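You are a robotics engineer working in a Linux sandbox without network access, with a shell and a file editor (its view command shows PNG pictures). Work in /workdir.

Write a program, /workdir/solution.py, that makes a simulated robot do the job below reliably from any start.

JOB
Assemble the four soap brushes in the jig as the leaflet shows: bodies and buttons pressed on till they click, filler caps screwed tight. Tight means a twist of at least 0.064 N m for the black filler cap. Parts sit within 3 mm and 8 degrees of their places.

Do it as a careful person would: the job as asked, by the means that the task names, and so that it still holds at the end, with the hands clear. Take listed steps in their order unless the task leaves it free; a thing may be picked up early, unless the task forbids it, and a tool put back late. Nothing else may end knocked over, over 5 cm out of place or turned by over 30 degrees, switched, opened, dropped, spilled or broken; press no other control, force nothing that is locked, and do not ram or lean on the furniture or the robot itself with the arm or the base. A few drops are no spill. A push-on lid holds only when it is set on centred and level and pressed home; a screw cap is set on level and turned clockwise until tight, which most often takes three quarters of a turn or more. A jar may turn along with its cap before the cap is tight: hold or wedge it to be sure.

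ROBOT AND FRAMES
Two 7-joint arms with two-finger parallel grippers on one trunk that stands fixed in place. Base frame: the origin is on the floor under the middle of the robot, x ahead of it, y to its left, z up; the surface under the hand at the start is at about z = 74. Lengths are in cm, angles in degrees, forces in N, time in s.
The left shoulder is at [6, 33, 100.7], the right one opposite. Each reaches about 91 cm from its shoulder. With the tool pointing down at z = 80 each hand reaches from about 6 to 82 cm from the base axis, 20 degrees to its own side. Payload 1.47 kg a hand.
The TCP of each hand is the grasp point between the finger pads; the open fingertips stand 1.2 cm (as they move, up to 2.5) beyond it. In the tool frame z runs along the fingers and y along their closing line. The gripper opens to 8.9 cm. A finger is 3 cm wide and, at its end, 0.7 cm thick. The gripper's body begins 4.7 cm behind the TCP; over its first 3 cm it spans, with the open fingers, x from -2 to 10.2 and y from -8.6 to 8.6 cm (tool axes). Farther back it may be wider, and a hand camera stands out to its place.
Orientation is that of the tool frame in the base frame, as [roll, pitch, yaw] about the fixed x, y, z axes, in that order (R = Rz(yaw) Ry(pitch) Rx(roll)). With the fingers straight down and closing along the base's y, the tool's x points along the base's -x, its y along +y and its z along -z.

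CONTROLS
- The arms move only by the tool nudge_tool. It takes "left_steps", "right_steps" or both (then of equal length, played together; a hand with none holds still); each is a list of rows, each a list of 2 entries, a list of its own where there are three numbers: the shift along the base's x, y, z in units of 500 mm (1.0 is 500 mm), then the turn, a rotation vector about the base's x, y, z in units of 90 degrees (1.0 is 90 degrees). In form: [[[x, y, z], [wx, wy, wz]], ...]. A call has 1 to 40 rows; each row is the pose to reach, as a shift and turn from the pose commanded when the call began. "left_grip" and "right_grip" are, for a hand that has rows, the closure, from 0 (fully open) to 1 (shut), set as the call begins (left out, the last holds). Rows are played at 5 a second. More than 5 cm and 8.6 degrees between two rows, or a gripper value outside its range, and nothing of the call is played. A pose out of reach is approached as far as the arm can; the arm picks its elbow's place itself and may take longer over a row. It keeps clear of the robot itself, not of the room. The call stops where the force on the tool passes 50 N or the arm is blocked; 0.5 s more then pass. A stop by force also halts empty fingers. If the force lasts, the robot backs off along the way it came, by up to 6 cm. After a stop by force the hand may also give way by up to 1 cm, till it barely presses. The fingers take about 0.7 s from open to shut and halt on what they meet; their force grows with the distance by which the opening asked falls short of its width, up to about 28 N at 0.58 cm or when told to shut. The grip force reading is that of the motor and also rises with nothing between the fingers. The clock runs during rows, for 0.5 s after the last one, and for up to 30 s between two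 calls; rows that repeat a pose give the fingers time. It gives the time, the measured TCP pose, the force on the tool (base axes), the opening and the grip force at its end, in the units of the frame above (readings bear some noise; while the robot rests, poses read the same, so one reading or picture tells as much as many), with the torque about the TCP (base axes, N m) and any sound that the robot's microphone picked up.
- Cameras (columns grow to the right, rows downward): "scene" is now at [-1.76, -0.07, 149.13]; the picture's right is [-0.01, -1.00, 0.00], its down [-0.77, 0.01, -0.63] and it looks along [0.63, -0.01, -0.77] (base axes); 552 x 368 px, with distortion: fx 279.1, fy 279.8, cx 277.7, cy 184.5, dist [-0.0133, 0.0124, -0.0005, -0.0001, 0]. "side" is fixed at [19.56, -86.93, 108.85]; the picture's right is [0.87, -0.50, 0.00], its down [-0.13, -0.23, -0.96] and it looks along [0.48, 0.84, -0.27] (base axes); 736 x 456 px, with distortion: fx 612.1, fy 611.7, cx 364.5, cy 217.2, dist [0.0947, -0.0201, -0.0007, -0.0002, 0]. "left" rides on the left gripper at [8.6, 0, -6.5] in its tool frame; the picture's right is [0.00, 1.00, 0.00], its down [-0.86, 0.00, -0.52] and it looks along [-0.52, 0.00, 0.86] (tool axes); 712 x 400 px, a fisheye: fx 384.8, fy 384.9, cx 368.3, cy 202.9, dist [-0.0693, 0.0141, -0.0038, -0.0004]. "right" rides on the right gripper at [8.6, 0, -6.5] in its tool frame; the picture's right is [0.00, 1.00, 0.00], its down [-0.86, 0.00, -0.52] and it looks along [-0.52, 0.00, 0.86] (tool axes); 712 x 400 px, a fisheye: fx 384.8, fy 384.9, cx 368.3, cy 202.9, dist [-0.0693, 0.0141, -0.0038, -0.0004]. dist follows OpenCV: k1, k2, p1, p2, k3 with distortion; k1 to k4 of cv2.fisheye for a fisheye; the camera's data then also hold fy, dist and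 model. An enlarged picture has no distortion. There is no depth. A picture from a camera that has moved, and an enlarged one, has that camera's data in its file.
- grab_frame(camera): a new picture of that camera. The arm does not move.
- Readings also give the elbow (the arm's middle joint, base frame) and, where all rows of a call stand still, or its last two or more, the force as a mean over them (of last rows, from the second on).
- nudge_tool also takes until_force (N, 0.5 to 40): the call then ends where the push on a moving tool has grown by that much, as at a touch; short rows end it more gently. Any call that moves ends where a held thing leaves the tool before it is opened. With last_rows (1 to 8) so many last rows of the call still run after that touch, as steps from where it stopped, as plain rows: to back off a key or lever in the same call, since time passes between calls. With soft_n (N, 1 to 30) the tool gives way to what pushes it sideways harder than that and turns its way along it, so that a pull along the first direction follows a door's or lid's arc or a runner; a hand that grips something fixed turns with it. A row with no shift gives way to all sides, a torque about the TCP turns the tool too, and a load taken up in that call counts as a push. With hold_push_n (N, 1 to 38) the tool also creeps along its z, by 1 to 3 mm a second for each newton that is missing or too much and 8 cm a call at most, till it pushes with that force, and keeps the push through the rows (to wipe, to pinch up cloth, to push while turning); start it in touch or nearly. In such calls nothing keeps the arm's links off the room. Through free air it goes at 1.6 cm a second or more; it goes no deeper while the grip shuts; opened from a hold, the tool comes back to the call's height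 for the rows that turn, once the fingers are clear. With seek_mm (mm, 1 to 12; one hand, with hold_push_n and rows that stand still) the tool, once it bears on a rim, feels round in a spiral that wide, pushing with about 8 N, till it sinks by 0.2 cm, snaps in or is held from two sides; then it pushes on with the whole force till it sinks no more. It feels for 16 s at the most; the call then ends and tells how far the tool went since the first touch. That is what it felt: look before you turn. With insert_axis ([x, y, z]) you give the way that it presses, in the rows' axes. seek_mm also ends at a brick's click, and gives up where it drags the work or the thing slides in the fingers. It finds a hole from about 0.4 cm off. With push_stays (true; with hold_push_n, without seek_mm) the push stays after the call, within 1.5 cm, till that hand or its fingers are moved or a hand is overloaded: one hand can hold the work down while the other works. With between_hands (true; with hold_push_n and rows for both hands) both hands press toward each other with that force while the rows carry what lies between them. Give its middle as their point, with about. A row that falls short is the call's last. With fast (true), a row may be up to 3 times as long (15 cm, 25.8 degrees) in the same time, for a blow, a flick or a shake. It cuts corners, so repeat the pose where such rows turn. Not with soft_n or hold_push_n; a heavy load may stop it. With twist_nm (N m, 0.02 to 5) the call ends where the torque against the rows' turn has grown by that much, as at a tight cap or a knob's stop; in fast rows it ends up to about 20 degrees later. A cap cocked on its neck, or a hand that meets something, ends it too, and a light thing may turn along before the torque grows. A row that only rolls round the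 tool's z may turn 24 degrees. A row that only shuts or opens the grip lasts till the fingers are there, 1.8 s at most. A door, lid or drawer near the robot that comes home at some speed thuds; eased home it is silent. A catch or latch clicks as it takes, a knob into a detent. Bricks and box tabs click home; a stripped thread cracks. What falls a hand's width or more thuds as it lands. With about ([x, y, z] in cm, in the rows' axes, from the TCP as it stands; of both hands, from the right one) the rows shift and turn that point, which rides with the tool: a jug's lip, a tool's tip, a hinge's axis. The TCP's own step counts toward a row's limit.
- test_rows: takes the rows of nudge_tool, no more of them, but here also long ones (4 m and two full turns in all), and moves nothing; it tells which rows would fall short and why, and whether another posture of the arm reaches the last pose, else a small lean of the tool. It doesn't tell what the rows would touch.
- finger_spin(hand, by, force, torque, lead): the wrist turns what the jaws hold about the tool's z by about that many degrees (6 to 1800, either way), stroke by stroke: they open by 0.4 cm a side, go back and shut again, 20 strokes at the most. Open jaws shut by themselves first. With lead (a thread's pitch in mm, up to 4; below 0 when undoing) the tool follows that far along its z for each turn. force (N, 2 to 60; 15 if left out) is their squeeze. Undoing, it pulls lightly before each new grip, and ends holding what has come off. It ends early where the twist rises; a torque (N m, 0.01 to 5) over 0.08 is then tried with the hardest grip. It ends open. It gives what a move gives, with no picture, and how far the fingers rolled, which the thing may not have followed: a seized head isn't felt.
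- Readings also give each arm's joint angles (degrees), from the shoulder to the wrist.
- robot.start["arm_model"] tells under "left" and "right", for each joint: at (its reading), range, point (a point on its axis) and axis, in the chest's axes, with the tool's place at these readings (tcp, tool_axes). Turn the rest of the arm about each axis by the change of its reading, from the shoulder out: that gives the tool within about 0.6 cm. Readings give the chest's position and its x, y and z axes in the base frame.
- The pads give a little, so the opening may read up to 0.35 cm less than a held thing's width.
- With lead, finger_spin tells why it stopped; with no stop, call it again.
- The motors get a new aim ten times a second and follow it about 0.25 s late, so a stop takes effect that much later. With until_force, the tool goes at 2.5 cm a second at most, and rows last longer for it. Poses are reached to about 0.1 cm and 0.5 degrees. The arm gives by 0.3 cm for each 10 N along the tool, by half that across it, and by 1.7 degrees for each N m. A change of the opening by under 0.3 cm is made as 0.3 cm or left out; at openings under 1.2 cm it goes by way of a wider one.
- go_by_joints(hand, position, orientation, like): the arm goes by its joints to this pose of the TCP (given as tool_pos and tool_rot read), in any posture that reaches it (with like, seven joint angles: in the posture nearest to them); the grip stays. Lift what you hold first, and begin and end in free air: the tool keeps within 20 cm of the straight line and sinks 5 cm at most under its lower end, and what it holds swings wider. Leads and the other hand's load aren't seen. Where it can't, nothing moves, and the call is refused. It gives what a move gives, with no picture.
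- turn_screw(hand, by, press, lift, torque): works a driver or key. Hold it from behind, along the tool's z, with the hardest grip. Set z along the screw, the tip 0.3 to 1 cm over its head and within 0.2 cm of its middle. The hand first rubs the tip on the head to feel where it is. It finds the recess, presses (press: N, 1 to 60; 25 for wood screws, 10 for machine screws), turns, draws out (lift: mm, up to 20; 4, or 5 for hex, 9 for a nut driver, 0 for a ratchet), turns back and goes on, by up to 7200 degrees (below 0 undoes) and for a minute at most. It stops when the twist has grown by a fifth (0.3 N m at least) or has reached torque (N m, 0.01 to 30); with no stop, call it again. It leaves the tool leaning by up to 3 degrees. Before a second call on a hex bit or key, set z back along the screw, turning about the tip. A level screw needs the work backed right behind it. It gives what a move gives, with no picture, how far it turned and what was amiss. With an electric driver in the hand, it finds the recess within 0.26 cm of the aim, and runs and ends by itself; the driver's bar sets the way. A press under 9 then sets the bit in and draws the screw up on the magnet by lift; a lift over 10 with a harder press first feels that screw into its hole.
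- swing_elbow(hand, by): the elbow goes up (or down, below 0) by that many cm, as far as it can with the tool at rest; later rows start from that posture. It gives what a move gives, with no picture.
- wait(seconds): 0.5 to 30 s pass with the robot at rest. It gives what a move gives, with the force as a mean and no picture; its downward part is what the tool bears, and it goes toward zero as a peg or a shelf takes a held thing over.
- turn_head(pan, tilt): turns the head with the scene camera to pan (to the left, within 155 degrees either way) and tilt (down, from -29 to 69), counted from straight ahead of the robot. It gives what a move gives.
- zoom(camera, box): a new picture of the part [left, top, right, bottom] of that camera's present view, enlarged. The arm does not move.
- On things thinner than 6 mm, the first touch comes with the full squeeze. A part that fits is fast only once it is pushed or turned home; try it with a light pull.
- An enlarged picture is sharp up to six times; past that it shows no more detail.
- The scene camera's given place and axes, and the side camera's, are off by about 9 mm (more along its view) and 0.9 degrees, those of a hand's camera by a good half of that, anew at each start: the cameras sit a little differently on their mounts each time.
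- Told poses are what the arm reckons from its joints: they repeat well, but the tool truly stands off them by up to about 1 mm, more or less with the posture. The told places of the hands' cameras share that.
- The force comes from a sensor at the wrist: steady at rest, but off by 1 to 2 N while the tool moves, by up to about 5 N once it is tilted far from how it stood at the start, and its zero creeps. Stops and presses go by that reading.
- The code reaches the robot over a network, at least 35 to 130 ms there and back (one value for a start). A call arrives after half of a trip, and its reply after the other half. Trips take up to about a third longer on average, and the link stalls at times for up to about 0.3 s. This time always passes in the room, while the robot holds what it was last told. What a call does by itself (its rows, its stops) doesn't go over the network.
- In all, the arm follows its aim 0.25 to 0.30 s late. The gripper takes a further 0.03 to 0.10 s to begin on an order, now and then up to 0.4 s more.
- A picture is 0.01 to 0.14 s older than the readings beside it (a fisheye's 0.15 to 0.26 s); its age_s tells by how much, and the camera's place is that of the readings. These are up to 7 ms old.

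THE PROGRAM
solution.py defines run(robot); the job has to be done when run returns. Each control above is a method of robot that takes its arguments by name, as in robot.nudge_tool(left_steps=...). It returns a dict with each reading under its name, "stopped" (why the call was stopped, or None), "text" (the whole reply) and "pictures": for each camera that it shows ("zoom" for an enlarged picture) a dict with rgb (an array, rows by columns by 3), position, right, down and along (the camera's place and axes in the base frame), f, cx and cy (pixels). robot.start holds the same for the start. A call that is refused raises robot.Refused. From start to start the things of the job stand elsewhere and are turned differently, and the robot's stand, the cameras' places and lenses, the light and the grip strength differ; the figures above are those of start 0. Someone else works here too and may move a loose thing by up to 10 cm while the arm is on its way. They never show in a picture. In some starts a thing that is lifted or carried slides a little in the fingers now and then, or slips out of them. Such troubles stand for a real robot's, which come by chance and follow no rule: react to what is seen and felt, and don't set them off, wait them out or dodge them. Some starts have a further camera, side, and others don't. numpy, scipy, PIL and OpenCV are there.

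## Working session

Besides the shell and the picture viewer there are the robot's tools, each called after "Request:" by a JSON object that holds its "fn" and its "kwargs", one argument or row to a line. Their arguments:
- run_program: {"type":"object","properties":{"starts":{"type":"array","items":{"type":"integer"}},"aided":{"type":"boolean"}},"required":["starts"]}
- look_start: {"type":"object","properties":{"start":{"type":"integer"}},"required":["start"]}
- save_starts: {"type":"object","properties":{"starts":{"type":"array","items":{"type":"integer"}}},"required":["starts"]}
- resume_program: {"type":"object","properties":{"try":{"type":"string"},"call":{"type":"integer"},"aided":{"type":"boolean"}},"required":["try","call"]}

Start 0 reads:
clock: 0.0
left_tool_pos: [38.91, 4.1, 109.8]
left_tool_rot: [-180.0, 0.0, -180.0]
left_contact_force: [0.0, 0.0, 0.0]
left_ft_torque: [0.0, 0.0, 0.0]
left_width: 8.88
left_finger_force: 0.1
left_joint angles: [40.0, -7.6, 1.1, 103.7, 0.2, 83.9, -138.9]
left_elbow: [6.88, 32.1, 130.4]
right_tool_pos: [42.32, -30.52, 104.23]
right_tool_rot: [-180.0, 0.0, -179.9]
right_contact_force: [0.0, 0.0, 0.0]
right_ft_torque: [0.0, 0.0, 0.0]
right_width: 8.88
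right_finger_force: 0.0
right_joint angles: [62.8, -35.2, -45.2, 125.3, -24.4, 81.8, -153.0]
right_elbow: [3.01, -47.01, 126.79]
chest position: [-0.01, 0.01, 100.72]
chest axes: [[1.0, 0.0004, 0.0], [-0.0004, 1.0, 0.0], [0.0, 0.0, 1.0]]
head pan, tilt: [-0.5, 50.7]
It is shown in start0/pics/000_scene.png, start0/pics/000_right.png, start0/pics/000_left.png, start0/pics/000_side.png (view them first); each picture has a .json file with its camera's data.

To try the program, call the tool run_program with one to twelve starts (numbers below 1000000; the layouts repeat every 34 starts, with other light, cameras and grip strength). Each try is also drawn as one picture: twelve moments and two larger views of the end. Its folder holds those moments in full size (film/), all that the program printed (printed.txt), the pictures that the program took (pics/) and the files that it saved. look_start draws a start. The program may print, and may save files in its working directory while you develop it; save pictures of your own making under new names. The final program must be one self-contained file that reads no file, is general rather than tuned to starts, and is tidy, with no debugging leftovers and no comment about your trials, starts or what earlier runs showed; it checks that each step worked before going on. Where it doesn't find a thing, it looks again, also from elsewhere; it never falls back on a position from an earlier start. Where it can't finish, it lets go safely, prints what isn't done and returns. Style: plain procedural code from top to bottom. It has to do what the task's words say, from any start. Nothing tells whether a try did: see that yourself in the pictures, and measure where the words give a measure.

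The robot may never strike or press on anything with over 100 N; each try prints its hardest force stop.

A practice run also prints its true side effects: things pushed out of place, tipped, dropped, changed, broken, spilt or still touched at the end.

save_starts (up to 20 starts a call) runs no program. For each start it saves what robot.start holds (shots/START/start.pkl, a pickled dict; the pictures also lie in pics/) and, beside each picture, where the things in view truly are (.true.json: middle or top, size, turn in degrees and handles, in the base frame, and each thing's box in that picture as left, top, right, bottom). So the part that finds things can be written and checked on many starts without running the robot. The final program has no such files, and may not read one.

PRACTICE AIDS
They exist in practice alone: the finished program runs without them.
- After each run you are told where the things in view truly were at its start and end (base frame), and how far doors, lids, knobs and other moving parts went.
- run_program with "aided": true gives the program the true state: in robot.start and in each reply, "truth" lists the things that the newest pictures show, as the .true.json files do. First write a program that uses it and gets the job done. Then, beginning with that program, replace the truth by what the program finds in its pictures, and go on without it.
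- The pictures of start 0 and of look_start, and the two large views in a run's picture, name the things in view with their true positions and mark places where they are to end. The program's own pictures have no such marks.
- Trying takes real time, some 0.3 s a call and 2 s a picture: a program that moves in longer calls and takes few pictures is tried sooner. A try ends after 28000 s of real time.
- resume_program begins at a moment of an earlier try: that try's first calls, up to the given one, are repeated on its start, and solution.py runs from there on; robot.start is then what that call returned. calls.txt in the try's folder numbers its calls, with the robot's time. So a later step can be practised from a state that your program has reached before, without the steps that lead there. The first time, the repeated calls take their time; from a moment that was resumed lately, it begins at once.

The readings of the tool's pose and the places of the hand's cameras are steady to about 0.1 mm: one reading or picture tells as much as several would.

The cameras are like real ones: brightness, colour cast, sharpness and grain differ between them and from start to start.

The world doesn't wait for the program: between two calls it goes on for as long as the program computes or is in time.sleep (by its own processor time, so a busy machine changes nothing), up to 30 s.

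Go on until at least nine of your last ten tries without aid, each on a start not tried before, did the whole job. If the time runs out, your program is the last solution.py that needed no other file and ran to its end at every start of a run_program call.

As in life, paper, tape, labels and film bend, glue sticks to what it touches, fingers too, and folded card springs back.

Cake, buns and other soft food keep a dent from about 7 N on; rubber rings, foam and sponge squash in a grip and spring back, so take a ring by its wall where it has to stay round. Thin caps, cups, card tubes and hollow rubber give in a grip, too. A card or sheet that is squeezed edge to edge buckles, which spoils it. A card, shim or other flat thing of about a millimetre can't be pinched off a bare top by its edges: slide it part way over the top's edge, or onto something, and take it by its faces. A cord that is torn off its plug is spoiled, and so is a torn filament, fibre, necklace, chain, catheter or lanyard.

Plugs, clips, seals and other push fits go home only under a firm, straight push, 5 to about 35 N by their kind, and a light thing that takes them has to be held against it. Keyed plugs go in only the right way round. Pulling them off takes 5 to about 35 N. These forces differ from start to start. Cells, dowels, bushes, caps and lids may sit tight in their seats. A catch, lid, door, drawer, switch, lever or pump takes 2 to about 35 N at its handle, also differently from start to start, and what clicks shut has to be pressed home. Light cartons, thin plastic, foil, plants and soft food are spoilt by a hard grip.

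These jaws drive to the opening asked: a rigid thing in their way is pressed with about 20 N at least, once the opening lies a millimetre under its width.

```bash
cd /workdir; ls -laR . | head -60; cat start0/pics/*.json; nproc; free -g; python3 -c "import cv2, scipy, numpy; print(cv2.__version__, scipy.__version__, numpy.__version__)"
```

```text
.:
total 16
drwxr-xr-x  4 agent agent 4096 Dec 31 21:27 .
drwxr-xr-x 22 root  root  4096 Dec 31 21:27 ..
drwxr-xr-x  2 agent agent 4096 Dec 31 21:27 pics
drwxr-xr-x  3 agent agent 4096 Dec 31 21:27 start0

./pics:
total 8
drwxr-xr-x 2 agent agent 4096 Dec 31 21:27 .
drwxr-xr-x 4 agent agent 4096 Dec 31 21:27 ..

./start0:
total 12
drwxr-xr-x 3 agent agent 4096 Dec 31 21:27 .
drwxr-xr-x 4 agent agent 4096 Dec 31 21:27 ..
drwxr-xr-x 2 agent agent 4096 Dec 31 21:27 pics

./start0/pics:
total 1456
drwxr-xr-x 2 agent agent   4096 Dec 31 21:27 .
drwxr-xr-x 3 agent agent   4096 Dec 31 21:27 ..
-rw-r--r-- 1 agent agent    270 Jan  1  1970 000_left.json
-rw-r--r-- 1 agent agent 355989 Jan  1  1970 000_left.png
-rw-r--r-- 1 agent agent    270 Jan  1  1970 000_right.json
-rw-r--r-- 1 agent agent 332914 Jan  1  1970 000_right.png
-rw-r--r-- 1 agent agent    274 Jan  1  1970 000_scene.json
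-rw-r--r-- 1 agent agent 313857 Jan  1  1970 000_scene.png
-rw-r--r-- 1 agent agent    275 Jan  1  1970 000_side.json
-rw-r--r-- 1 agent agent 456709 Jan  1  1970 000_side.png
{"position": [30.36, 4.1, 116.18], "right": [-0.0003, 1.0, -0.0005], "down": [0.8567, 0.0004, 0.5159], "along": [0.5159, -0.0003, -0.8567], "f": 384.8, "cx": 368.3, "cy": 202.9, "fy": 384.9, "dist": [-0.0693, 0.0141, -0.0038, -0.0004], "model": "fisheye", "age_s": 0.22}{"position": [33.68, -30.53, 110.68], "right": [-0.0018, 1.0, -0.0001], "down": [0.856, 0.0016, 0.5169], "along": [0.517, 0.0008, -0.856], "f": 384.8, "cx": 368.3, "cy": 202.9, "fy": 384.9, "dist": [-0.0693, 0.0141, -0.0038, -0.0004], "model": "fisheye", "age_s": 0.229}{"position": [-1.76, -0.07, 149.13], "right": [-0.0084, -1.0, 0.0], "down": [-0.7738, 0.0065, -0.6334], "along": [0.6334, -0.0053, -0.7738], "f": 279.1, "cx": 277.7, "cy": 184.5, "fy": 279.8, "dist": [-0.0133, 0.0124, -0.0005, -0.0001, 0], "model": "radial", "age_s": 0.025}{"position": [19.56, -86.93, 108.85], "right": [0.8683, -0.496, 0.0], "down": [-0.1338, -0.2341, -0.963], "along": [0.4777, 0.8361, -0.2697], "f": 612.1, "cx": 364.5, "cy": 217.2, "fy": 611.7, "dist": [0.0947, -0.0201, -0.0007, -0.0002, 0], "model": "radial", "age_s": 0.123}2
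               total        used        free      shared  buff/cache   available
Mem:               3           0           3           0           0           3
Swap:              0           0           0
4.12.0 1.16.1 2.3.5
```

View /workdir/start0/pics/000_scene.png

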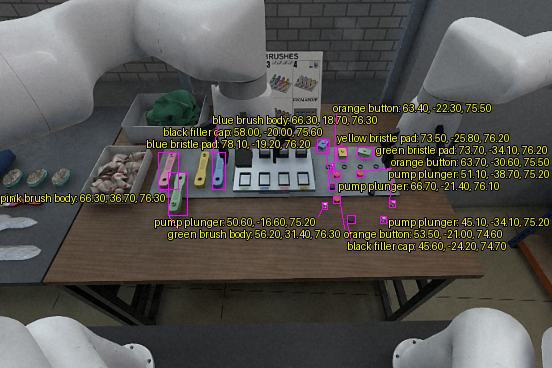

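View /workdir/start0/pics/000_right.png

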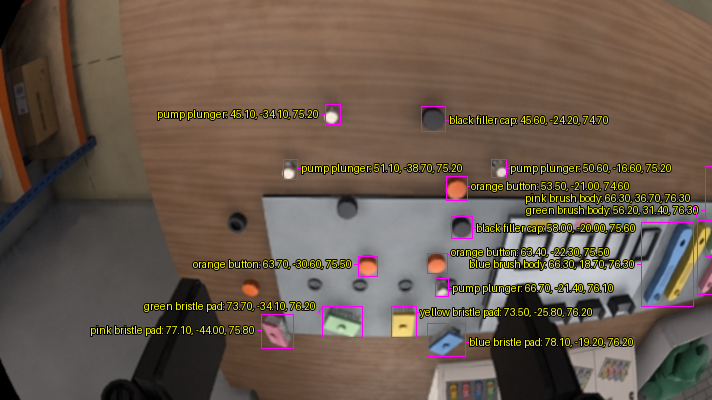

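View /workdir/start0/pics/000_left.png

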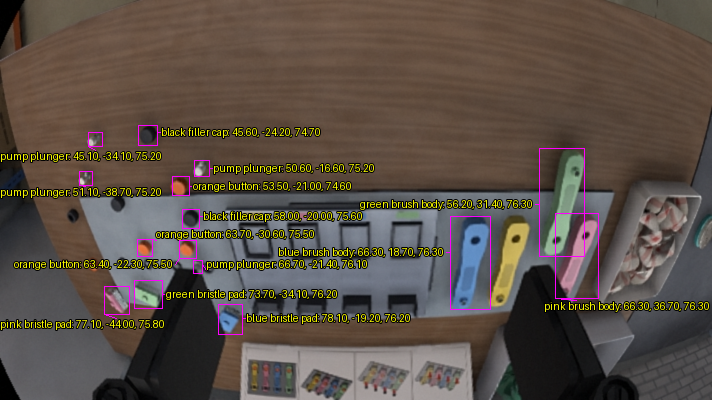

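View /workdir/start0/pics/000_side.png

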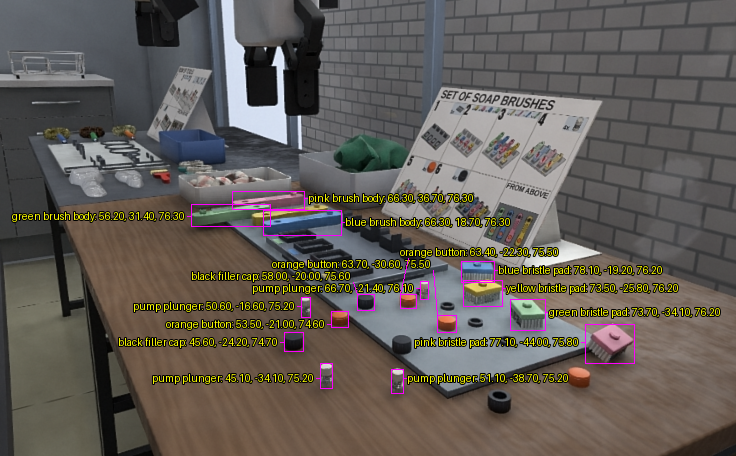

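Request:
{"fn": "save_starts", "kwargs": {
  "starts": [0,1,2,3,4,5,6,7,8,9,10,11]
}}

```text
shots/0: start.pkl, pics/000_scene.true.json, pics/000_right.true.json, pics/000_left.true.json, pics/000_side.true.json
shots/1: start.pkl, pics/000_scene.true.json, pics/000_right.true.json, pics/000_left.true.json, pics/000_side.true.json
shots/2: start.pkl, pics/000_scene.true.json, pics/000_right.true.json, pics/000_left.true.json, pics/000_side.true.json
shots/3: start.pkl, pics/000_scene.true.json, pics/000_right.true.json, pics/000_left.true.json, pics/000_side.true.json
shots/4: start.pkl, pics/000_scene.true.json, pics/000_right.true.json, pics/000_left.true.json, pics/000_side.true.json
shots/5: start.pkl, pics/000_scene.true.json, pics/000_right.true.json, pics/000_left.true.json, pics/000_side.true.json
shots/6: start.pkl, pics/000_scene.true.json, pics/000_right.true.json, pics/000_left.true.json, pics/000_side.true.json
shots/7: start.pkl, pics/000_scene.true.json, pics/000_right.true.json, pics/000_left.true.json, pics/000_side.true.json
shots/8: start.pkl, pics/000_scene.true.json, pics/000_right.true.json, pics/000_left.true.json, pics/000_side.true.json
shots/9: start.pkl, pics/000_scene.true.json, pics/000_right.true.json, pics/000_left.true.json, pics/000_side.true.json
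shots/10: start.pkl, pics/000_scene.true.json, pics/000_right.true.json, pics/000_left.true.json, pics/000_side.true.json
shots/11: start.pkl, pics/000_scene.true.json, pics/000_right.true.json, pics/000_left.true.json, pics/000_side.true.json
```

```bash
cd /workdir; ls -R shots/0; for c in scene right left side; do echo == $c; cat shots/0/pics/000_$c.true.json; echo; done; python3 -c "
import pickle
d=pickle.load(open('shots/0/start.pkl','rb'))
for k,v in d.items():
    if k=='pictures':
        for c,p in v.items(): print(c,{a:(b if a!='rgb' else b.shape) for a,b in p.items()})
    else: print(repr(k),':',v)
"
```

```text
shots/0:
pics
start.pkl

shots/0/pics:
000_left.json
000_left.png
000_left.true.json
000_right.json
000_right.png
000_right.true.json
000_scene.json
000_scene.png
000_scene.true.json
000_side.json
000_side.png
000_side.true.json
== scene
{"time_s": 0.0, "things": [{"name": "green bristle pad", "centre": [73.7, -34.1, 76.2], "size": [3.0, 4.6, 2.6], "yaw": -24.0, "tilt": 0, "foot_top_z": [74.9, 77.5], "box": [357, 147, 372, 158]}, {"name": "pump plunger", "centre": [50.6, -16.6, 75.2], "size": [1.2, 1.2, 2.4], "yaw": 159.0, "tilt": 0, "foot_top_z": [74.0, 76.4], "box": [322, 202, 327, 209]}, {"name": "blue bristle pad", "centre": [78.1, -19.2, 76.2], "size": [3.0, 4.6, 2.6], "yaw": 55.0, "tilt": 0, "foot_top_z": [74.9, 77.5], "box": [317, 139, 329, 152]}, {"name": "pump plunger", "centre": [45.1, -34.1, 75.2], "size": [1.2, 1.2, 2.4], "yaw": 147.0, "tilt": 0, "foot_top_z": [74.0, 76.4], "box": [380, 216, 386, 223]}, {"name": "pink bristle pad", "centre": [77.1, -44.0, 75.8], "size": [3.0, 4.6, 2.6], "yaw": -80.0, "tilt": 24, "foot_top_z": [74.0, 77.6]}, {"name": "pump plunger", "centre": [66.7, -21.4, 76.1], "size": [1.2, 1.2, 2.4], "yaw": -47.0, "tilt":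 0, "foot_top_z": [74.9, 77.3], "box": [330, 163, 334, 170]}, {"name": "yellow bristle pad", "centre": [73.5, -25.8, 76.2], "size": [3.0, 4.6, 2.6], "yaw": -90.0, "tilt": 0, "foot_top_z": [74.9, 77.5], "box": [337, 147, 347, 160]}, {"name": "pump plunger", "centre": [51.1, -38.7, 75.2], "size": [1.2, 1.2, 2.4], "yaw": 87.0, "tilt": 0, "foot_top_z": [74.0, 76.4], "box": [389, 200, 395, 207]}, {"name": "green brush body", "centre": [56.2, 31.4, 76.3], "size": [3.4, 16.1, 2.8], "yaw": 92.0, "tilt": 0, "foot_top_z": [74.9, 77.7], "box": [168, 172, 187, 215]}, {"name": "orange button", "centre": [53.5, -21.0, 74.6], "size": [2.2, 2.2, 1.3], "yaw": -102.0, "tilt": 0, "foot_top_z": [74.0, 75.3], "box": [333, 196, 340, 203]}, {"name": "black filler cap", "centre": [58.0, -20.0, 75.6], "size": [2.2, 2.2, 1.4], "yaw": -90.0, "tilt": 0, "foot_top_z": [74.9, 76.3], "box": [329, 183, 335, 190]}, {"name": "blue brush body", "centre": [66.3, 18.7, 76.3], "size": [3.4, 16.1, 2.8], "yaw": -90.0, "tilt": 0, "foot_top_z": [74.9, 77.7], "box": [212, 152, 225, 189]}, {"name": "orange button", "centre": [63.7, -30.6, 75.5], "size": [2.2, 2.2, 1.3], "yaw": -78.0, "tilt": 0, "foot_top_z": [74.9, 76.2], "box": [356, 171, 364, 177]}, {"name": "black filler cap", "centre": [45.6, -24.2, 74.7], "size": [2.2, 2.2, 1.4], "yaw": -16.0, "tilt": 0, "foot_top_z": [74.0, 75.4], "box": [347, 215, 355, 223]}, {"name": "pink brush body", "centre": [66.3, 36.7, 76.3], "size": [3.4, 16.1, 2.8], "yaw": -90.0, "tilt": 0, "foot_top_z": [74.9, 77.7], "box": [158, 152, 178, 189]}, {"name": "orange button", "centre": [63.4, -22.3, 75.5], "size": [2.2, 2.2, 1.3], "yaw": 5.0, "tilt": 0, "foot_top_z": [74.9, 76.2], "box": [333, 171, 340, 178]}]}
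== right
{"time_s": 0.0, "things": [{"name": "green bristle pad", "centre": [73.7, -34.1, 76.2], "size": [3.0, 4.6, 2.6], "yaw": -24.0, "tilt": 0, "foot_top_z": [74.9, 77.5], "box": [322, 306, 362, 337]}, {"name": "pump plunger", "centre": [50.6, -16.6, 75.2], "size": [1.2, 1.2, 2.4], "yaw": 159.0, "tilt": 0, "foot_top_z": [74.0, 76.4], "box": [491, 159, 506, 177]}, {"name": "blue bristle pad", "centre": [78.1, -19.2, 76.2], "size": [3.0, 4.6, 2.6], "yaw": 55.0, "tilt": 0, "foot_top_z": [74.9, 77.5], "box": [427, 323, 465, 356]}, {"name": "pump plunger", "centre": [45.1, -34.1, 75.2], "size": [1.2, 1.2, 2.4], "yaw": 147.0, "tilt": 0, "foot_top_z": [74.0, 76.4], "box": [325, 104, 340, 124]}, {"name": "pink bristle pad", "centre": [77.1, -44.0, 75.8], "size": [3.0, 4.6, 2.6], "yaw": -80.0, "tilt": 24, "foot_top_z": [74.0, 77.6], "box": [261, 314, 293, 348]}, {"name": "pump plunger", "centre": [66.7, -21.4, 76.1], "size": [1.2, 1.2, 2.4], "yaw": -47.0, "tilt": 0, "foot_top_z": [74.9, 77.3], "box": [435, 278, 448, 296]}, {"name": "yellow bristle pad", "centre": [73.5, -25.8, 76.2], "size": [3.0, 4.6, 2.6], "yaw": -90.0, "tilt": 0, "foot_top_z": [74.9, 77.5], "box": [391, 306, 416, 337]}, {"name": "pump plunger", "centre": [51.1, -38.7, 75.2], "size": [1.2, 1.2, 2.4], "yaw": 87.0, "tilt": 0, "foot_top_z": [74.0, 76.4], "box": [283, 159, 297, 179]}, {"name": "green brush body", "centre": [56.2, 31.4, 76.3], "size": [3.4, 16.1, 2.8], "yaw": 92.0, "tilt": 0, "foot_top_z": [74.9, 77.7], "box": [705, 166, 746, 256]}, {"name": "orange button", "centre": [53.5, -21.0, 74.6], "size": [2.2, 2.2, 1.3], "yaw": -102.0, "tilt": 0, "foot_top_z": [74.0, 75.3], "box": [446, 176, 467, 200]}, {"name": "black filler cap", "centre": [58.0, -20.0, 75.6], "size": [2.2, 2.2, 1.4], "yaw": -90.0, "tilt":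 0, "foot_top_z": [74.9, 76.3], "box": [451, 216, 472, 238]}, {"name": "blue brush body", "centre": [66.3, 18.7, 76.3], "size": [3.4, 16.1, 2.8], "yaw": -90.0, "tilt": 0, "foot_top_z": [74.9, 77.7], "box": [641, 222, 693, 306]}, {"name": "orange button", "centre": [63.7, -30.6, 75.5], "size": [2.2, 2.2, 1.3], "yaw": -78.0, "tilt": 0, "foot_top_z": [74.9, 76.2], "box": [358, 256, 377, 276]}, {"name": "black filler cap", "centre": [45.6, -24.2, 74.7], "size": [2.2, 2.2, 1.4], "yaw": -16.0, "tilt": 0, "foot_top_z": [74.0, 75.4], "box": [421, 106, 445, 131]}, {"name": "pink brush body", "centre": [66.3, 36.7, 76.3], "size": [3.4, 16.1, 2.8], "yaw": -90.0, "tilt": 0, "foot_top_z": [74.9, 77.7], "box": [697, 220, 740, 294]}, {"name": "orange button", "centre": [63.4, -22.3, 75.5], "size": [2.2, 2.2, 1.3], "yaw": 5.0, "tilt": 0, "foot_top_z": [74.9, 76.2], "box": [427, 253, 447, 273]}]}
== left
{"time_s": 0.0, "things": [{"name": "green bristle pad", "centre": [73.7, -34.1, 76.2], "size": [3.0, 4.6, 2.6], "yaw": -24.0, "tilt": 0, "foot_top_z": [74.9, 77.5], "box": [134, 280, 162, 308]}, {"name": "pump plunger", "centre": [50.6, -16.6, 75.2], "size": [1.2, 1.2, 2.4], "yaw": 159.0, "tilt": 0, "foot_top_z": [74.0, 76.4], "box": [194, 160, 209, 176]}, {"name": "blue bristle pad", "centre": [78.1, -19.2, 76.2], "size": [3.0, 4.6, 2.6], "yaw": 55.0, "tilt": 0, "foot_top_z": [74.9, 77.5], "box": [218, 304, 242, 334]}, {"name": "pump plunger", "centre": [45.1, -34.1, 75.2], "size": [1.2, 1.2, 2.4], "yaw": 147.0, "tilt": 0, "foot_top_z": [74.0, 76.4], "box": [88, 132, 102, 146]}, {"name": "pink bristle pad", "centre": [77.1, -44.0, 75.8], "size": [3.0, 4.6, 2.6], "yaw": -80.0, "tilt": 24, "foot_top_z": [74.0, 77.6], "box": [104, 286, 129, 314]}, {"name": "pump plunger", "centre": [66.7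, -21.4, 76.1], "size": [1.2, 1.2, 2.4], "yaw": -47.0, "tilt": 0, "foot_top_z": [74.9, 77.3], "box": [193, 260, 202, 273]}, {"name": "yellow bristle pad", "centre": [73.5, -25.8, 76.2], "size": [3.0, 4.6, 2.6], "yaw": -90.0, "tilt": 0, "foot_top_z": [74.9, 77.5]}, {"name": "pump plunger", "centre": [51.1, -38.7, 75.2], "size": [1.2, 1.2, 2.4], "yaw": 87.0, "tilt": 0, "foot_top_z": [74.0, 76.4], "box": [79, 171, 92, 185]}, {"name": "green brush body", "centre": [56.2, 31.4, 76.3], "size": [3.4, 16.1, 2.8], "yaw": 92.0, "tilt": 0, "foot_top_z": [74.9, 77.7], "box": [539, 148, 584, 256]}, {"name": "orange button", "centre": [53.5, -21.0, 74.6], "size": [2.2, 2.2, 1.3], "yaw": -102.0, "tilt": 0, "foot_top_z": [74.0, 75.3], "box": [172, 176, 189, 195]}, {"name": "black filler cap", "centre": [58.0, -20.0, 75.6], "size": [2.2, 2.2, 1.4], "yaw": -90.0, "tilt": 0, "foot_top_z": [74.9, 76.3], "box": [182, 209, 199, 228]}, {"name": "blue brush body", "centre": [66.3, 18.7, 76.3], "size": [3.4, 16.1, 2.8], "yaw": -90.0, "tilt": 0, "foot_top_z": [74.9, 77.7], "box": [450, 216, 490, 309]}, {"name": "orange button", "centre": [63.7, -30.6, 75.5], "size": [2.2, 2.2, 1.3], "yaw": -78.0, "tilt": 0, "foot_top_z": [74.9, 76.2], "box": [137, 239, 152, 256]}, {"name": "black filler cap", "centre": [45.6, -24.2, 74.7], "size": [2.2, 2.2, 1.4], "yaw": -16.0, "tilt": 0, "foot_top_z": [74.0, 75.4], "box": [138, 125, 157, 145]}, {"name": "pink brush body", "centre": [66.3, 36.7, 76.3], "size": [3.4, 16.1, 2.8], "yaw": -90.0, "tilt": 0, "foot_top_z": [74.9, 77.7], "box": [555, 213, 598, 298]}, {"name": "orange button", "centre": [63.4, -22.3, 75.5], "size": [2.2, 2.2, 1.3], "yaw": 5.0, "tilt": 0, "foot_top_z": [74.9, 76.2], "box": [179, 240, 196, 258]}]}
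== side
{"time_s": 0.0, "things": [{"name": "green bristle pad", "centre": [73.7, -34.1, 76.2], "size": [3.0, 4.6, 2.6], "yaw": -24.0, "tilt": 0, "foot_top_z": [74.9, 77.5], "box": [510, 299, 545, 330]}, {"name": "pump plunger", "centre": [50.6, -16.6, 75.2], "size": [1.2, 1.2, 2.4], "yaw": 159.0, "tilt": 0, "foot_top_z": [74.0, 76.4], "box": [301, 297, 310, 317]}, {"name": "blue bristle pad", "centre": [78.1, -19.2, 76.2], "size": [3.0, 4.6, 2.6], "yaw": 55.0, "tilt": 0, "foot_top_z": [74.9, 77.5], "box": [461, 261, 494, 282]}, {"name": "pump plunger", "centre": [45.1, -34.1, 75.2], "size": [1.2, 1.2, 2.4], "yaw": 147.0, "tilt": 0, "foot_top_z": [74.0, 76.4], "box": [320, 363, 332, 388]}, {"name": "pink bristle pad", "centre": [77.1, -44.0, 75.8], "size": [3.0, 4.6, 2.6], "yaw": -80.0, "tilt": 24, "foot_top_z": [74.0, 77.6], "box": [585, 324, 634, 363]}, {"name": "pump plunger", "centre": [66.7, -21.4, 76.1], "size": [1.2, 1.2, 2.4], "yaw": -47.0, "tilt": 0, "foot_top_z": [74.9, 77.3], "box": [420, 281, 428, 299]}, {"name": "yellow bristle pad", "centre": [73.5, -25.8, 76.2], "size": [3.0, 4.6, 2.6], "yaw": -90.0, "tilt": 0, "foot_top_z": [74.9, 77.5], "box": [463, 280, 502, 306]}, {"name": "pump plunger", "centre": [51.1, -38.7, 75.2], "size": [1.2, 1.2, 2.4], "yaw": 87.0, "tilt": 0, "foot_top_z": [74.0, 76.4], "box": [391, 369, 403, 393]}, {"name": "green brush body", "centre": [56.2, 31.4, 76.3], "size": [3.4, 16.1, 2.8], "yaw": 92.0, "tilt": 0, "foot_top_z": [74.9, 77.7], "box": [191, 204, 270, 226]}, {"name": "orange button", "centre": [53.5, -21.0, 74.6], "size": [2.2, 2.2, 1.3], "yaw": -102.0, "tilt": 0, "foot_top_z": [74.0, 75.3], "box": [331, 311, 348, 327]}, {"name": "black filler cap", "centre": [58.0, -20.0, 75.6], "size": [2.2, 2.2, 1.4], "yaw": -90.0, "tilt":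 0, "foot_top_z": [74.9, 76.3], "box": [357, 294, 374, 310]}, {"name": "blue brush body", "centre": [66.3, 18.7, 76.3], "size": [3.4, 16.1, 2.8], "yaw": -90.0, "tilt": 0, "foot_top_z": [74.9, 77.7], "box": [263, 210, 341, 235]}, {"name": "orange button", "centre": [63.7, -30.6, 75.5], "size": [2.2, 2.2, 1.3], "yaw": -78.0, "tilt": 0, "foot_top_z": [74.9, 76.2], "box": [437, 315, 456, 332]}, {"name": "black filler cap", "centre": [45.6, -24.2, 74.7], "size": [2.2, 2.2, 1.4], "yaw": -16.0, "tilt": 0, "foot_top_z": [74.0, 75.4], "box": [284, 332, 303, 351]}, {"name": "pink brush body", "centre": [66.3, 36.7, 76.3], "size": [3.4, 16.1, 2.8], "yaw": -90.0, "tilt": 0, "foot_top_z": [74.9, 77.7], "box": [232, 191, 304, 209]}, {"name": "orange button", "centre": [63.4, -22.3, 75.5], "size": [2.2, 2.2, 1.3], "yaw": 5.0, "tilt": 0, "foot_top_z": [74.9, 76.2], "box": [400, 294, 416, 308]}]}
'stopped' : None
'text' : clock: 0.0
left_tool_pos: [38.91, 4.1, 109.8]
left_tool_rot: [-180.0, 0.0, -180.0]
left_contact_force: [0.0, 0.0, 0.0]
left_ft_torque: [0.0, 0.0, 0.0]
left_width: 8.88
left_finger_force: 0.1
left_joint angles: [40.0, -7.6, 1.1, 103.7, 0.2, 83.9, -138.9]
left_elbow: [6.88, 32.1, 130.4]
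right_tool_pos: [42.32, -30.52, 104.23]
right_tool_rot: [-180.0, 0.0, -179.9]
right_contact_force: [0.0, 0.0, 0.0]
right_ft_torque: [0.0, 0.0, 0.0]
right_width: 8.88
right_finger_force: 0.0
right_joint angles: [62.8, -35.2, -45.2, 125.3, -24.4, 81.8, -153.0]
right_elbow: [3.01, -47.01, 126.79]
chest position: [-0.01, 0.01, 100.72]
chest axes: [[1.0, 0.0004, 0.0], [-0.0004, 1.0, 0.0], [0.0, 0.0, 1.0]]
head pan, tilt: [-0.5, 50.7]
'clock' : 0.0
'left_tool_pos' : [38.91, 4.1, 109.8]
'left_tool_rot' : [-180.0, 0.0, -180.0]
'left_contact_force' : [0.0, 0.0, 0.0]
'left_ft_torque' : [0.0, 0.0, 0.0]
'left_width' : 8.88
'left_finger_force' : 0.1
'left_joint angles' : [40.0, -7.6, 1.1, 103.7, 0.2, 83.9, -138.9]
'left_elbow' : [6.88, 32.1, 130.4]
'right_tool_pos' : [42.32, -30.52, 104.23]
'right_tool_rot' : [-180.0, 0.0, -179.9]
'right_contact_force' : [0.0, 0.0, 0.0]
'right_ft_torque' : [0.0, 0.0, 0.0]
'right_width' : 8.88
'right_finger_force' : 0.0
'right_joint angles' : [62.8, -35.2, -45.2, 125.3, -24.4, 81.8, -153.0]
'right_elbow' : [3.01, -47.01, 126.79]
'chest position' : [-0.01, 0.01, 100.72]
'chest axes' : [[1.0, 0.0004, 0.0], [-0.0004, 1.0, 0.0], [0.0, 0.0, 1.0]]
'head pan, tilt' : [-0.5, 50.7]
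scene {'position': array([-1.7600e+00, -7.0000e-02,  1.4913e+02]), 'right': array([-0.0084, -1.    ,  0.    ]), 'down': array([-0.7738,  0.0065, -0.6334]), 'along': array([ 0.6334, -0.0053, -0.7738]), 'f': 279.1, 'cx': 277.7, 'cy': 184.5, 'fy': 279.8, 'dist': array([-0.0133,  0.0124, -0.0005, -0.0001,  0.    ]), 'model': 'radial', 'age_s': 0.025, 'rgb': (368, 552, 3)}
right {'position': array([ 33.68, -30.53, 110.68]), 'right': array([-1.8e-03,  1.0e+00, -1.0e-04]), 'down': array([0.856 , 0.0016, 0.5169]), 'along': array([ 5.17e-01,  8.00e-04, -8.56e-01]), 'f': 384.8, 'cx': 368.3, 'cy': 202.9, 'fy': 384.9, 'dist': array([-0.0693,  0.0141, -0.0038, -0.0004]), 'model': 'fisheye', 'age_s': 0.229, 'rgb': (400, 712, 3)}
left {'position': array([ 30.36,   4.1 , 116.18]), 'right': array([-3.e-04,  1.e+00, -5.e-04]), 'down': array([8.567e-01, 4.000e-04, 5.159e-01]), 'along': array([ 5.159e-01, -3.000e-04, -8.567e-01]), 'f': 384.8, 'cx': 368.3, 'cy': 202.9, 'fy': 384.9, 'dist': array([-0.0693,  0.0141, -0.0038, -0.0004]), 'model': 'fisheye', 'age_s': 0.22, 'rgb': (400, 712, 3)}
side {'position': array([ 19.56, -86.93, 108.85]), 'right': array([ 0.8683, -0.496 ,  0.    ]), 'down': array([-0.1338, -0.2341, -0.963 ]), 'along': array([ 0.4777,  0.8361, -0.2697]), 'f': 612.1, 'cx': 364.5, 'cy': 217.2, 'fy': 611.7, 'dist': array([ 0.0947, -0.0201, -0.0007, -0.0002,  0.    ]), 'model': 'radial', 'age_s': 0.123, 'rgb': (456, 736, 3)}
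'arm_model' : {'left': {'at': [40.04, -7.62, 1.13, 103.75, 0.17, 83.88, -138.91], 'range': [[-175.0, 175.0], [-116.0, 118.0], [-175.0, 175.0], [-3.0, 181.0], [-175.0, 175.0], [-95.0, 178.0], [-175.0, 175.0]], 'point': [[6.0, 33.0, 0.0], [6.0, 33.0, 0.0], [3.03, 35.5, 29.04], [6.94, 32.07, 29.74], [33.2, 9.11, 33.79], [33.2, 9.11, 33.79], [38.92, 4.11, 24.08]], 'axis': [[0.0, 0.0, -1.0], [0.6433, 0.7656, 0.0], [0.1015, -0.0853, -0.9912], [0.6581, 0.7529, 0.0026], [-0.7488, 0.6542, 0.1068], [0.6579, 0.7531, -0.0004], [0.0003, 0.0002, 1.0]], 'slides': [False, False, False, False, False, False, False], 'tcp': [38.91, 4.1, 9.11], 'tool_axes': [[-1.0, 0.0009, 0.0003], [0.0009, 1.0, -0.0002], [-0.0003, -0.0002, -1.0]]}, 'right': {'at': [62.83, -35.18, -45.21, 125.34, -24.4, 81.82, -152.99], 'range': [[-175.0, 175.0], [-116.0, 118.0], [-175.0, 175.0], [-3.0, 181.0], [-175.0, 175.0], [-95.0, 178.0], [-175.0, 175.0]], 'point': [[6.0, -33.0, 0.0], [6.0, -33.0, 0.0], [-1.71, -48.02, 23.95], [2.99, -47.03, 26.08], [35.53, -34.01, 28.22], [35.53, -34.01, 28.22], [42.31, -30.55, 18.52]], 'axis': [[0.0, 0.0, 1.0], [-0.8897, 0.4566, 0.0], [-0.2631, -0.5126, 0.8173], [-0.362, 0.8377, 0.4089], [0.8817, 0.4501, -0.1415], [-0.4547, 0.8907, 0.0], [0.0007, 0.0004, -1.0]], 'slides': [False, False, False, False, False, False, False], 'tcp': [42.32, -30.55, 3.54], 'tool_axes': [[-1.0, -0.0006, -0.0007], [-0.0006, 1.0, 0.0004], [0.0007, 0.0004, -1.0]]}}
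```

```bash
cd /workdir; mkdir -p v; python3 -c "
import pickle,numpy as np,cv2
for cam in ['scene','left','right','side']:
    ims=[]
    for s in range(12):
        d=pickle.load(open(f'shots/{s}/start.pkl','rb'))
        if cam in d['pictures']:
            im=d['pictures'][cam]['rgb'][:,:,::-1].copy()
            im=cv2.resize(im,(660,int(660*im.shape[0]/im.shape[1])))
        else: im=np.zeros((409,660,3),np.uint8)
        cv2.putText(im,str(s),(5,25),0,0.9,(0,255,255),2)
        h={'scene':440,'side':409}.get(cam,371)
        ims.append(cv2.resize(im,(660,h)))
        if cam=='scene': print(s,[(c,p['rgb'].shape,p['f'],p['position']) for c,p in d['pictures'].items()], d['left_tool_pos'],d['right_tool_pos'],d['left_tool_rot'],d['right_tool_rot'])
    cv2.imwrite(f'v/all_{cam}.png',np.vstack([np.hstack(ims[i:i+3]) for i in range(0,12,3)]))
"
```

```text
0 [('scene', (368, 552, 3), 279.1, array([-1.7600e+00, -7.0000e-02,  1.4913e+02])), ('right', (400, 712, 3), 384.8, array([ 33.68, -30.53, 110.68])), ('left', (400, 712, 3), 384.8, array([ 30.36,   4.1 , 116.18])), ('side', (456, 736, 3), 612.1, array([ 19.56, -86.93, 108.85]))] [38.91, 4.1, 109.8] [42.32, -30.52, 104.23] [-180.0, 0.0, -180.0] [-180.0, 0.0, -179.9]
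1 [('scene', (368, 552, 3), 251.8, array([ -1.89,  -0.32, 148.96])), ('right', (400, 712, 3), 384.8, array([ 32.99, -32.19, 110.65])), ('left', (400, 712, 3), 384.8, array([ 29.78,   7.05, 115.22])), ('side', (456, 736, 3), 561.5, array([  5.62, -70.9 , 125.62]))] [38.47, 7.12, 108.87] [41.61, -32.17, 104.19] [-180.0, 0.0, 179.9] [-179.9, 0.1, -179.7]
2 [('scene', (368, 552, 3), 266.4, array([ -1.94,   0.17, 148.9 ])), ('right', (400, 712, 3), 384.8, array([ 32.05, -22.02, 114.76])), ('left', (400, 712, 3), 384.8, array([ 29.26,  10.21, 115.21])), ('side', (456, 736, 3), 603.0, array([ 23.51, -86.94, 121.16]))] [37.81, 10.2, 108.86] [40.71, -22.01, 108.33] [-179.9, 0.0, 180.0] [-180.0, 0.0, 180.0]
3 [('scene', (368, 552, 3), 258.7, array([ -1.59,   1.28, 149.49])), ('right', (400, 712, 3), 384.8, array([ 26.6 , -60.43, 114.23])), ('left', (400, 712, 3), 384.8, array([ 34.98,  15.44, 112.86])), ('side', (456, 736, 3), 603.8, array([ 18.57,  86.58, 134.72]))] [43.6, 15.4, 106.48] [35.23, -60.43, 107.77] [180.0, -0.1, -179.9] [180.0, 0.0, 180.0]
4 [('scene', (368, 552, 3), 228.2, array([ -1.87,   0.78, 149.03])), ('right', (400, 712, 3), 384.8, array([ 33.16, -19.83, 107.81])), ('left', (400, 712, 3), 384.8, array([ 34.93,  15.86, 109.38])), ('side', (456, 736, 3), 572.1, array([ 13.73,  85.03, 127.03]))] [43.54, 15.78, 103.06] [41.82, -19.79, 101.39] [180.0, 0.1, -180.0] [180.0, 0.0, -180.0]
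5 [('scene', (368, 552, 3), 250.4, array([ -2.02,   1.07, 148.88])), ('right', (400, 712, 3), 384.8, array([ 30.82, -24.14, 111.56])), ('left', (400, 712, 3), 384.8, array([ 36.68,   9.59, 108.28])), ('side', (456, 736, 3), 576.4, array([  7.33,  73.83, 112.87]))] [45.28, 9.68, 101.91] [39.45, -24.15, 105.11] [-180.0, 0.0, 180.0] [-179.9, 0.1, -179.9]
6 [('scene', (368, 552, 3), 210.1, array([ -1.73,  -0.82, 149.21])), ('right', (400, 712, 3), 384.8, array([ 42.04, -38.24, 106.08])), ('left', (400, 712, 3), 384.8, array([ 30.44,   2.66, 111.04])), ('side', (456, 736, 3), 625.6, array([  -7.67, -121.62,  112.23]))] [39.13, 2.77, 104.69] [50.57, -38.24, 99.83] [180.0, 0.1, -179.9] [179.9, 0.0, 179.9]
7 [('scene', (368, 552, 3), 213.6, array([ -2.07,   1.44, 148.88])), ('right', (400, 712, 3), 384.8, array([ 34.16, -17.82, 114.07])), ('left', (400, 712, 3), 384.8, array([ 27.31,  15.35, 115.44])), ('side', (456, 736, 3), 625.6, array([  19.21, -104.19,  143.27]))] [36.04, 15.33, 109.09] [42.78, -17.8, 107.65] [179.9, 0.0, -180.0] [180.0, 0.2, -179.9]
8 [('scene', (368, 552, 3), 266.5, array([ -2.51,   0.55, 148.26])), ('right', (400, 712, 3), 384.8, array([ 27.85, -28.48, 114.74])), ('left', (400, 712, 3), 384.8, array([ 40.55,   9.83, 109.77])), ('side', (456, 736, 3), 625.6, array([  3.  , -76.93, 120.58]))] [49.13, 9.87, 103.34] [36.5, -28.51, 108.28] [180.0, 0.0, 180.0] [-180.0, 0.0, 180.0]
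9 [('scene', (368, 552, 3), 236.7, array([ -1.84,  -0.99, 149.09])), ('right', (400, 712, 3), 384.8, array([ 30.52, -29.8 , 113.43])), ('left', (400, 712, 3), 384.8, array([ 29.43,   9.2 , 114.52])), ('side', (456, 736, 3), 563.8, array([ 16.47, -86.1 , 108.48]))] [38.08, 9.14, 108.16] [39.14, -29.77, 106.97] [-180.0, 0.0, -179.9] [180.0, 0.0, -179.9]
10 [('scene', (368, 552, 3), 242.5, array([ -2.16,   1.02, 148.7 ])), ('right', (400, 712, 3), 384.8, array([ 43.77, -25.99, 107.29])), ('left', (400, 712, 3), 384.8, array([ 35.22,  14.67, 105.8 ])), ('side', (456, 736, 3), 578.5, array([ 18.66, -77.15, 111.46]))] [43.85, 14.82, 99.47] [52.4, -26.0, 100.87] [-180.0, -0.1, -179.9] [-180.0, 0.0, -180.0]
11 [('scene', (368, 552, 3), 266.5, array([-1.8100e+00,  6.0000e-02,  1.4906e+02])), ('right', (400, 712, 3), 384.8, array([ 32.53, -21.15, 116.14])), ('left', (400, 712, 3), 384.8, array([ 36.78,   9.  , 106.6 ])), ('side', (456, 736, 3), 617.7, array([ 21.5 ,  80.7 , 108.77]))] [45.41, 8.92, 100.26] [41.18, -21.11, 109.73] [-180.0, 0.0, -179.9] [-180.0, 0.1, -179.9]
```

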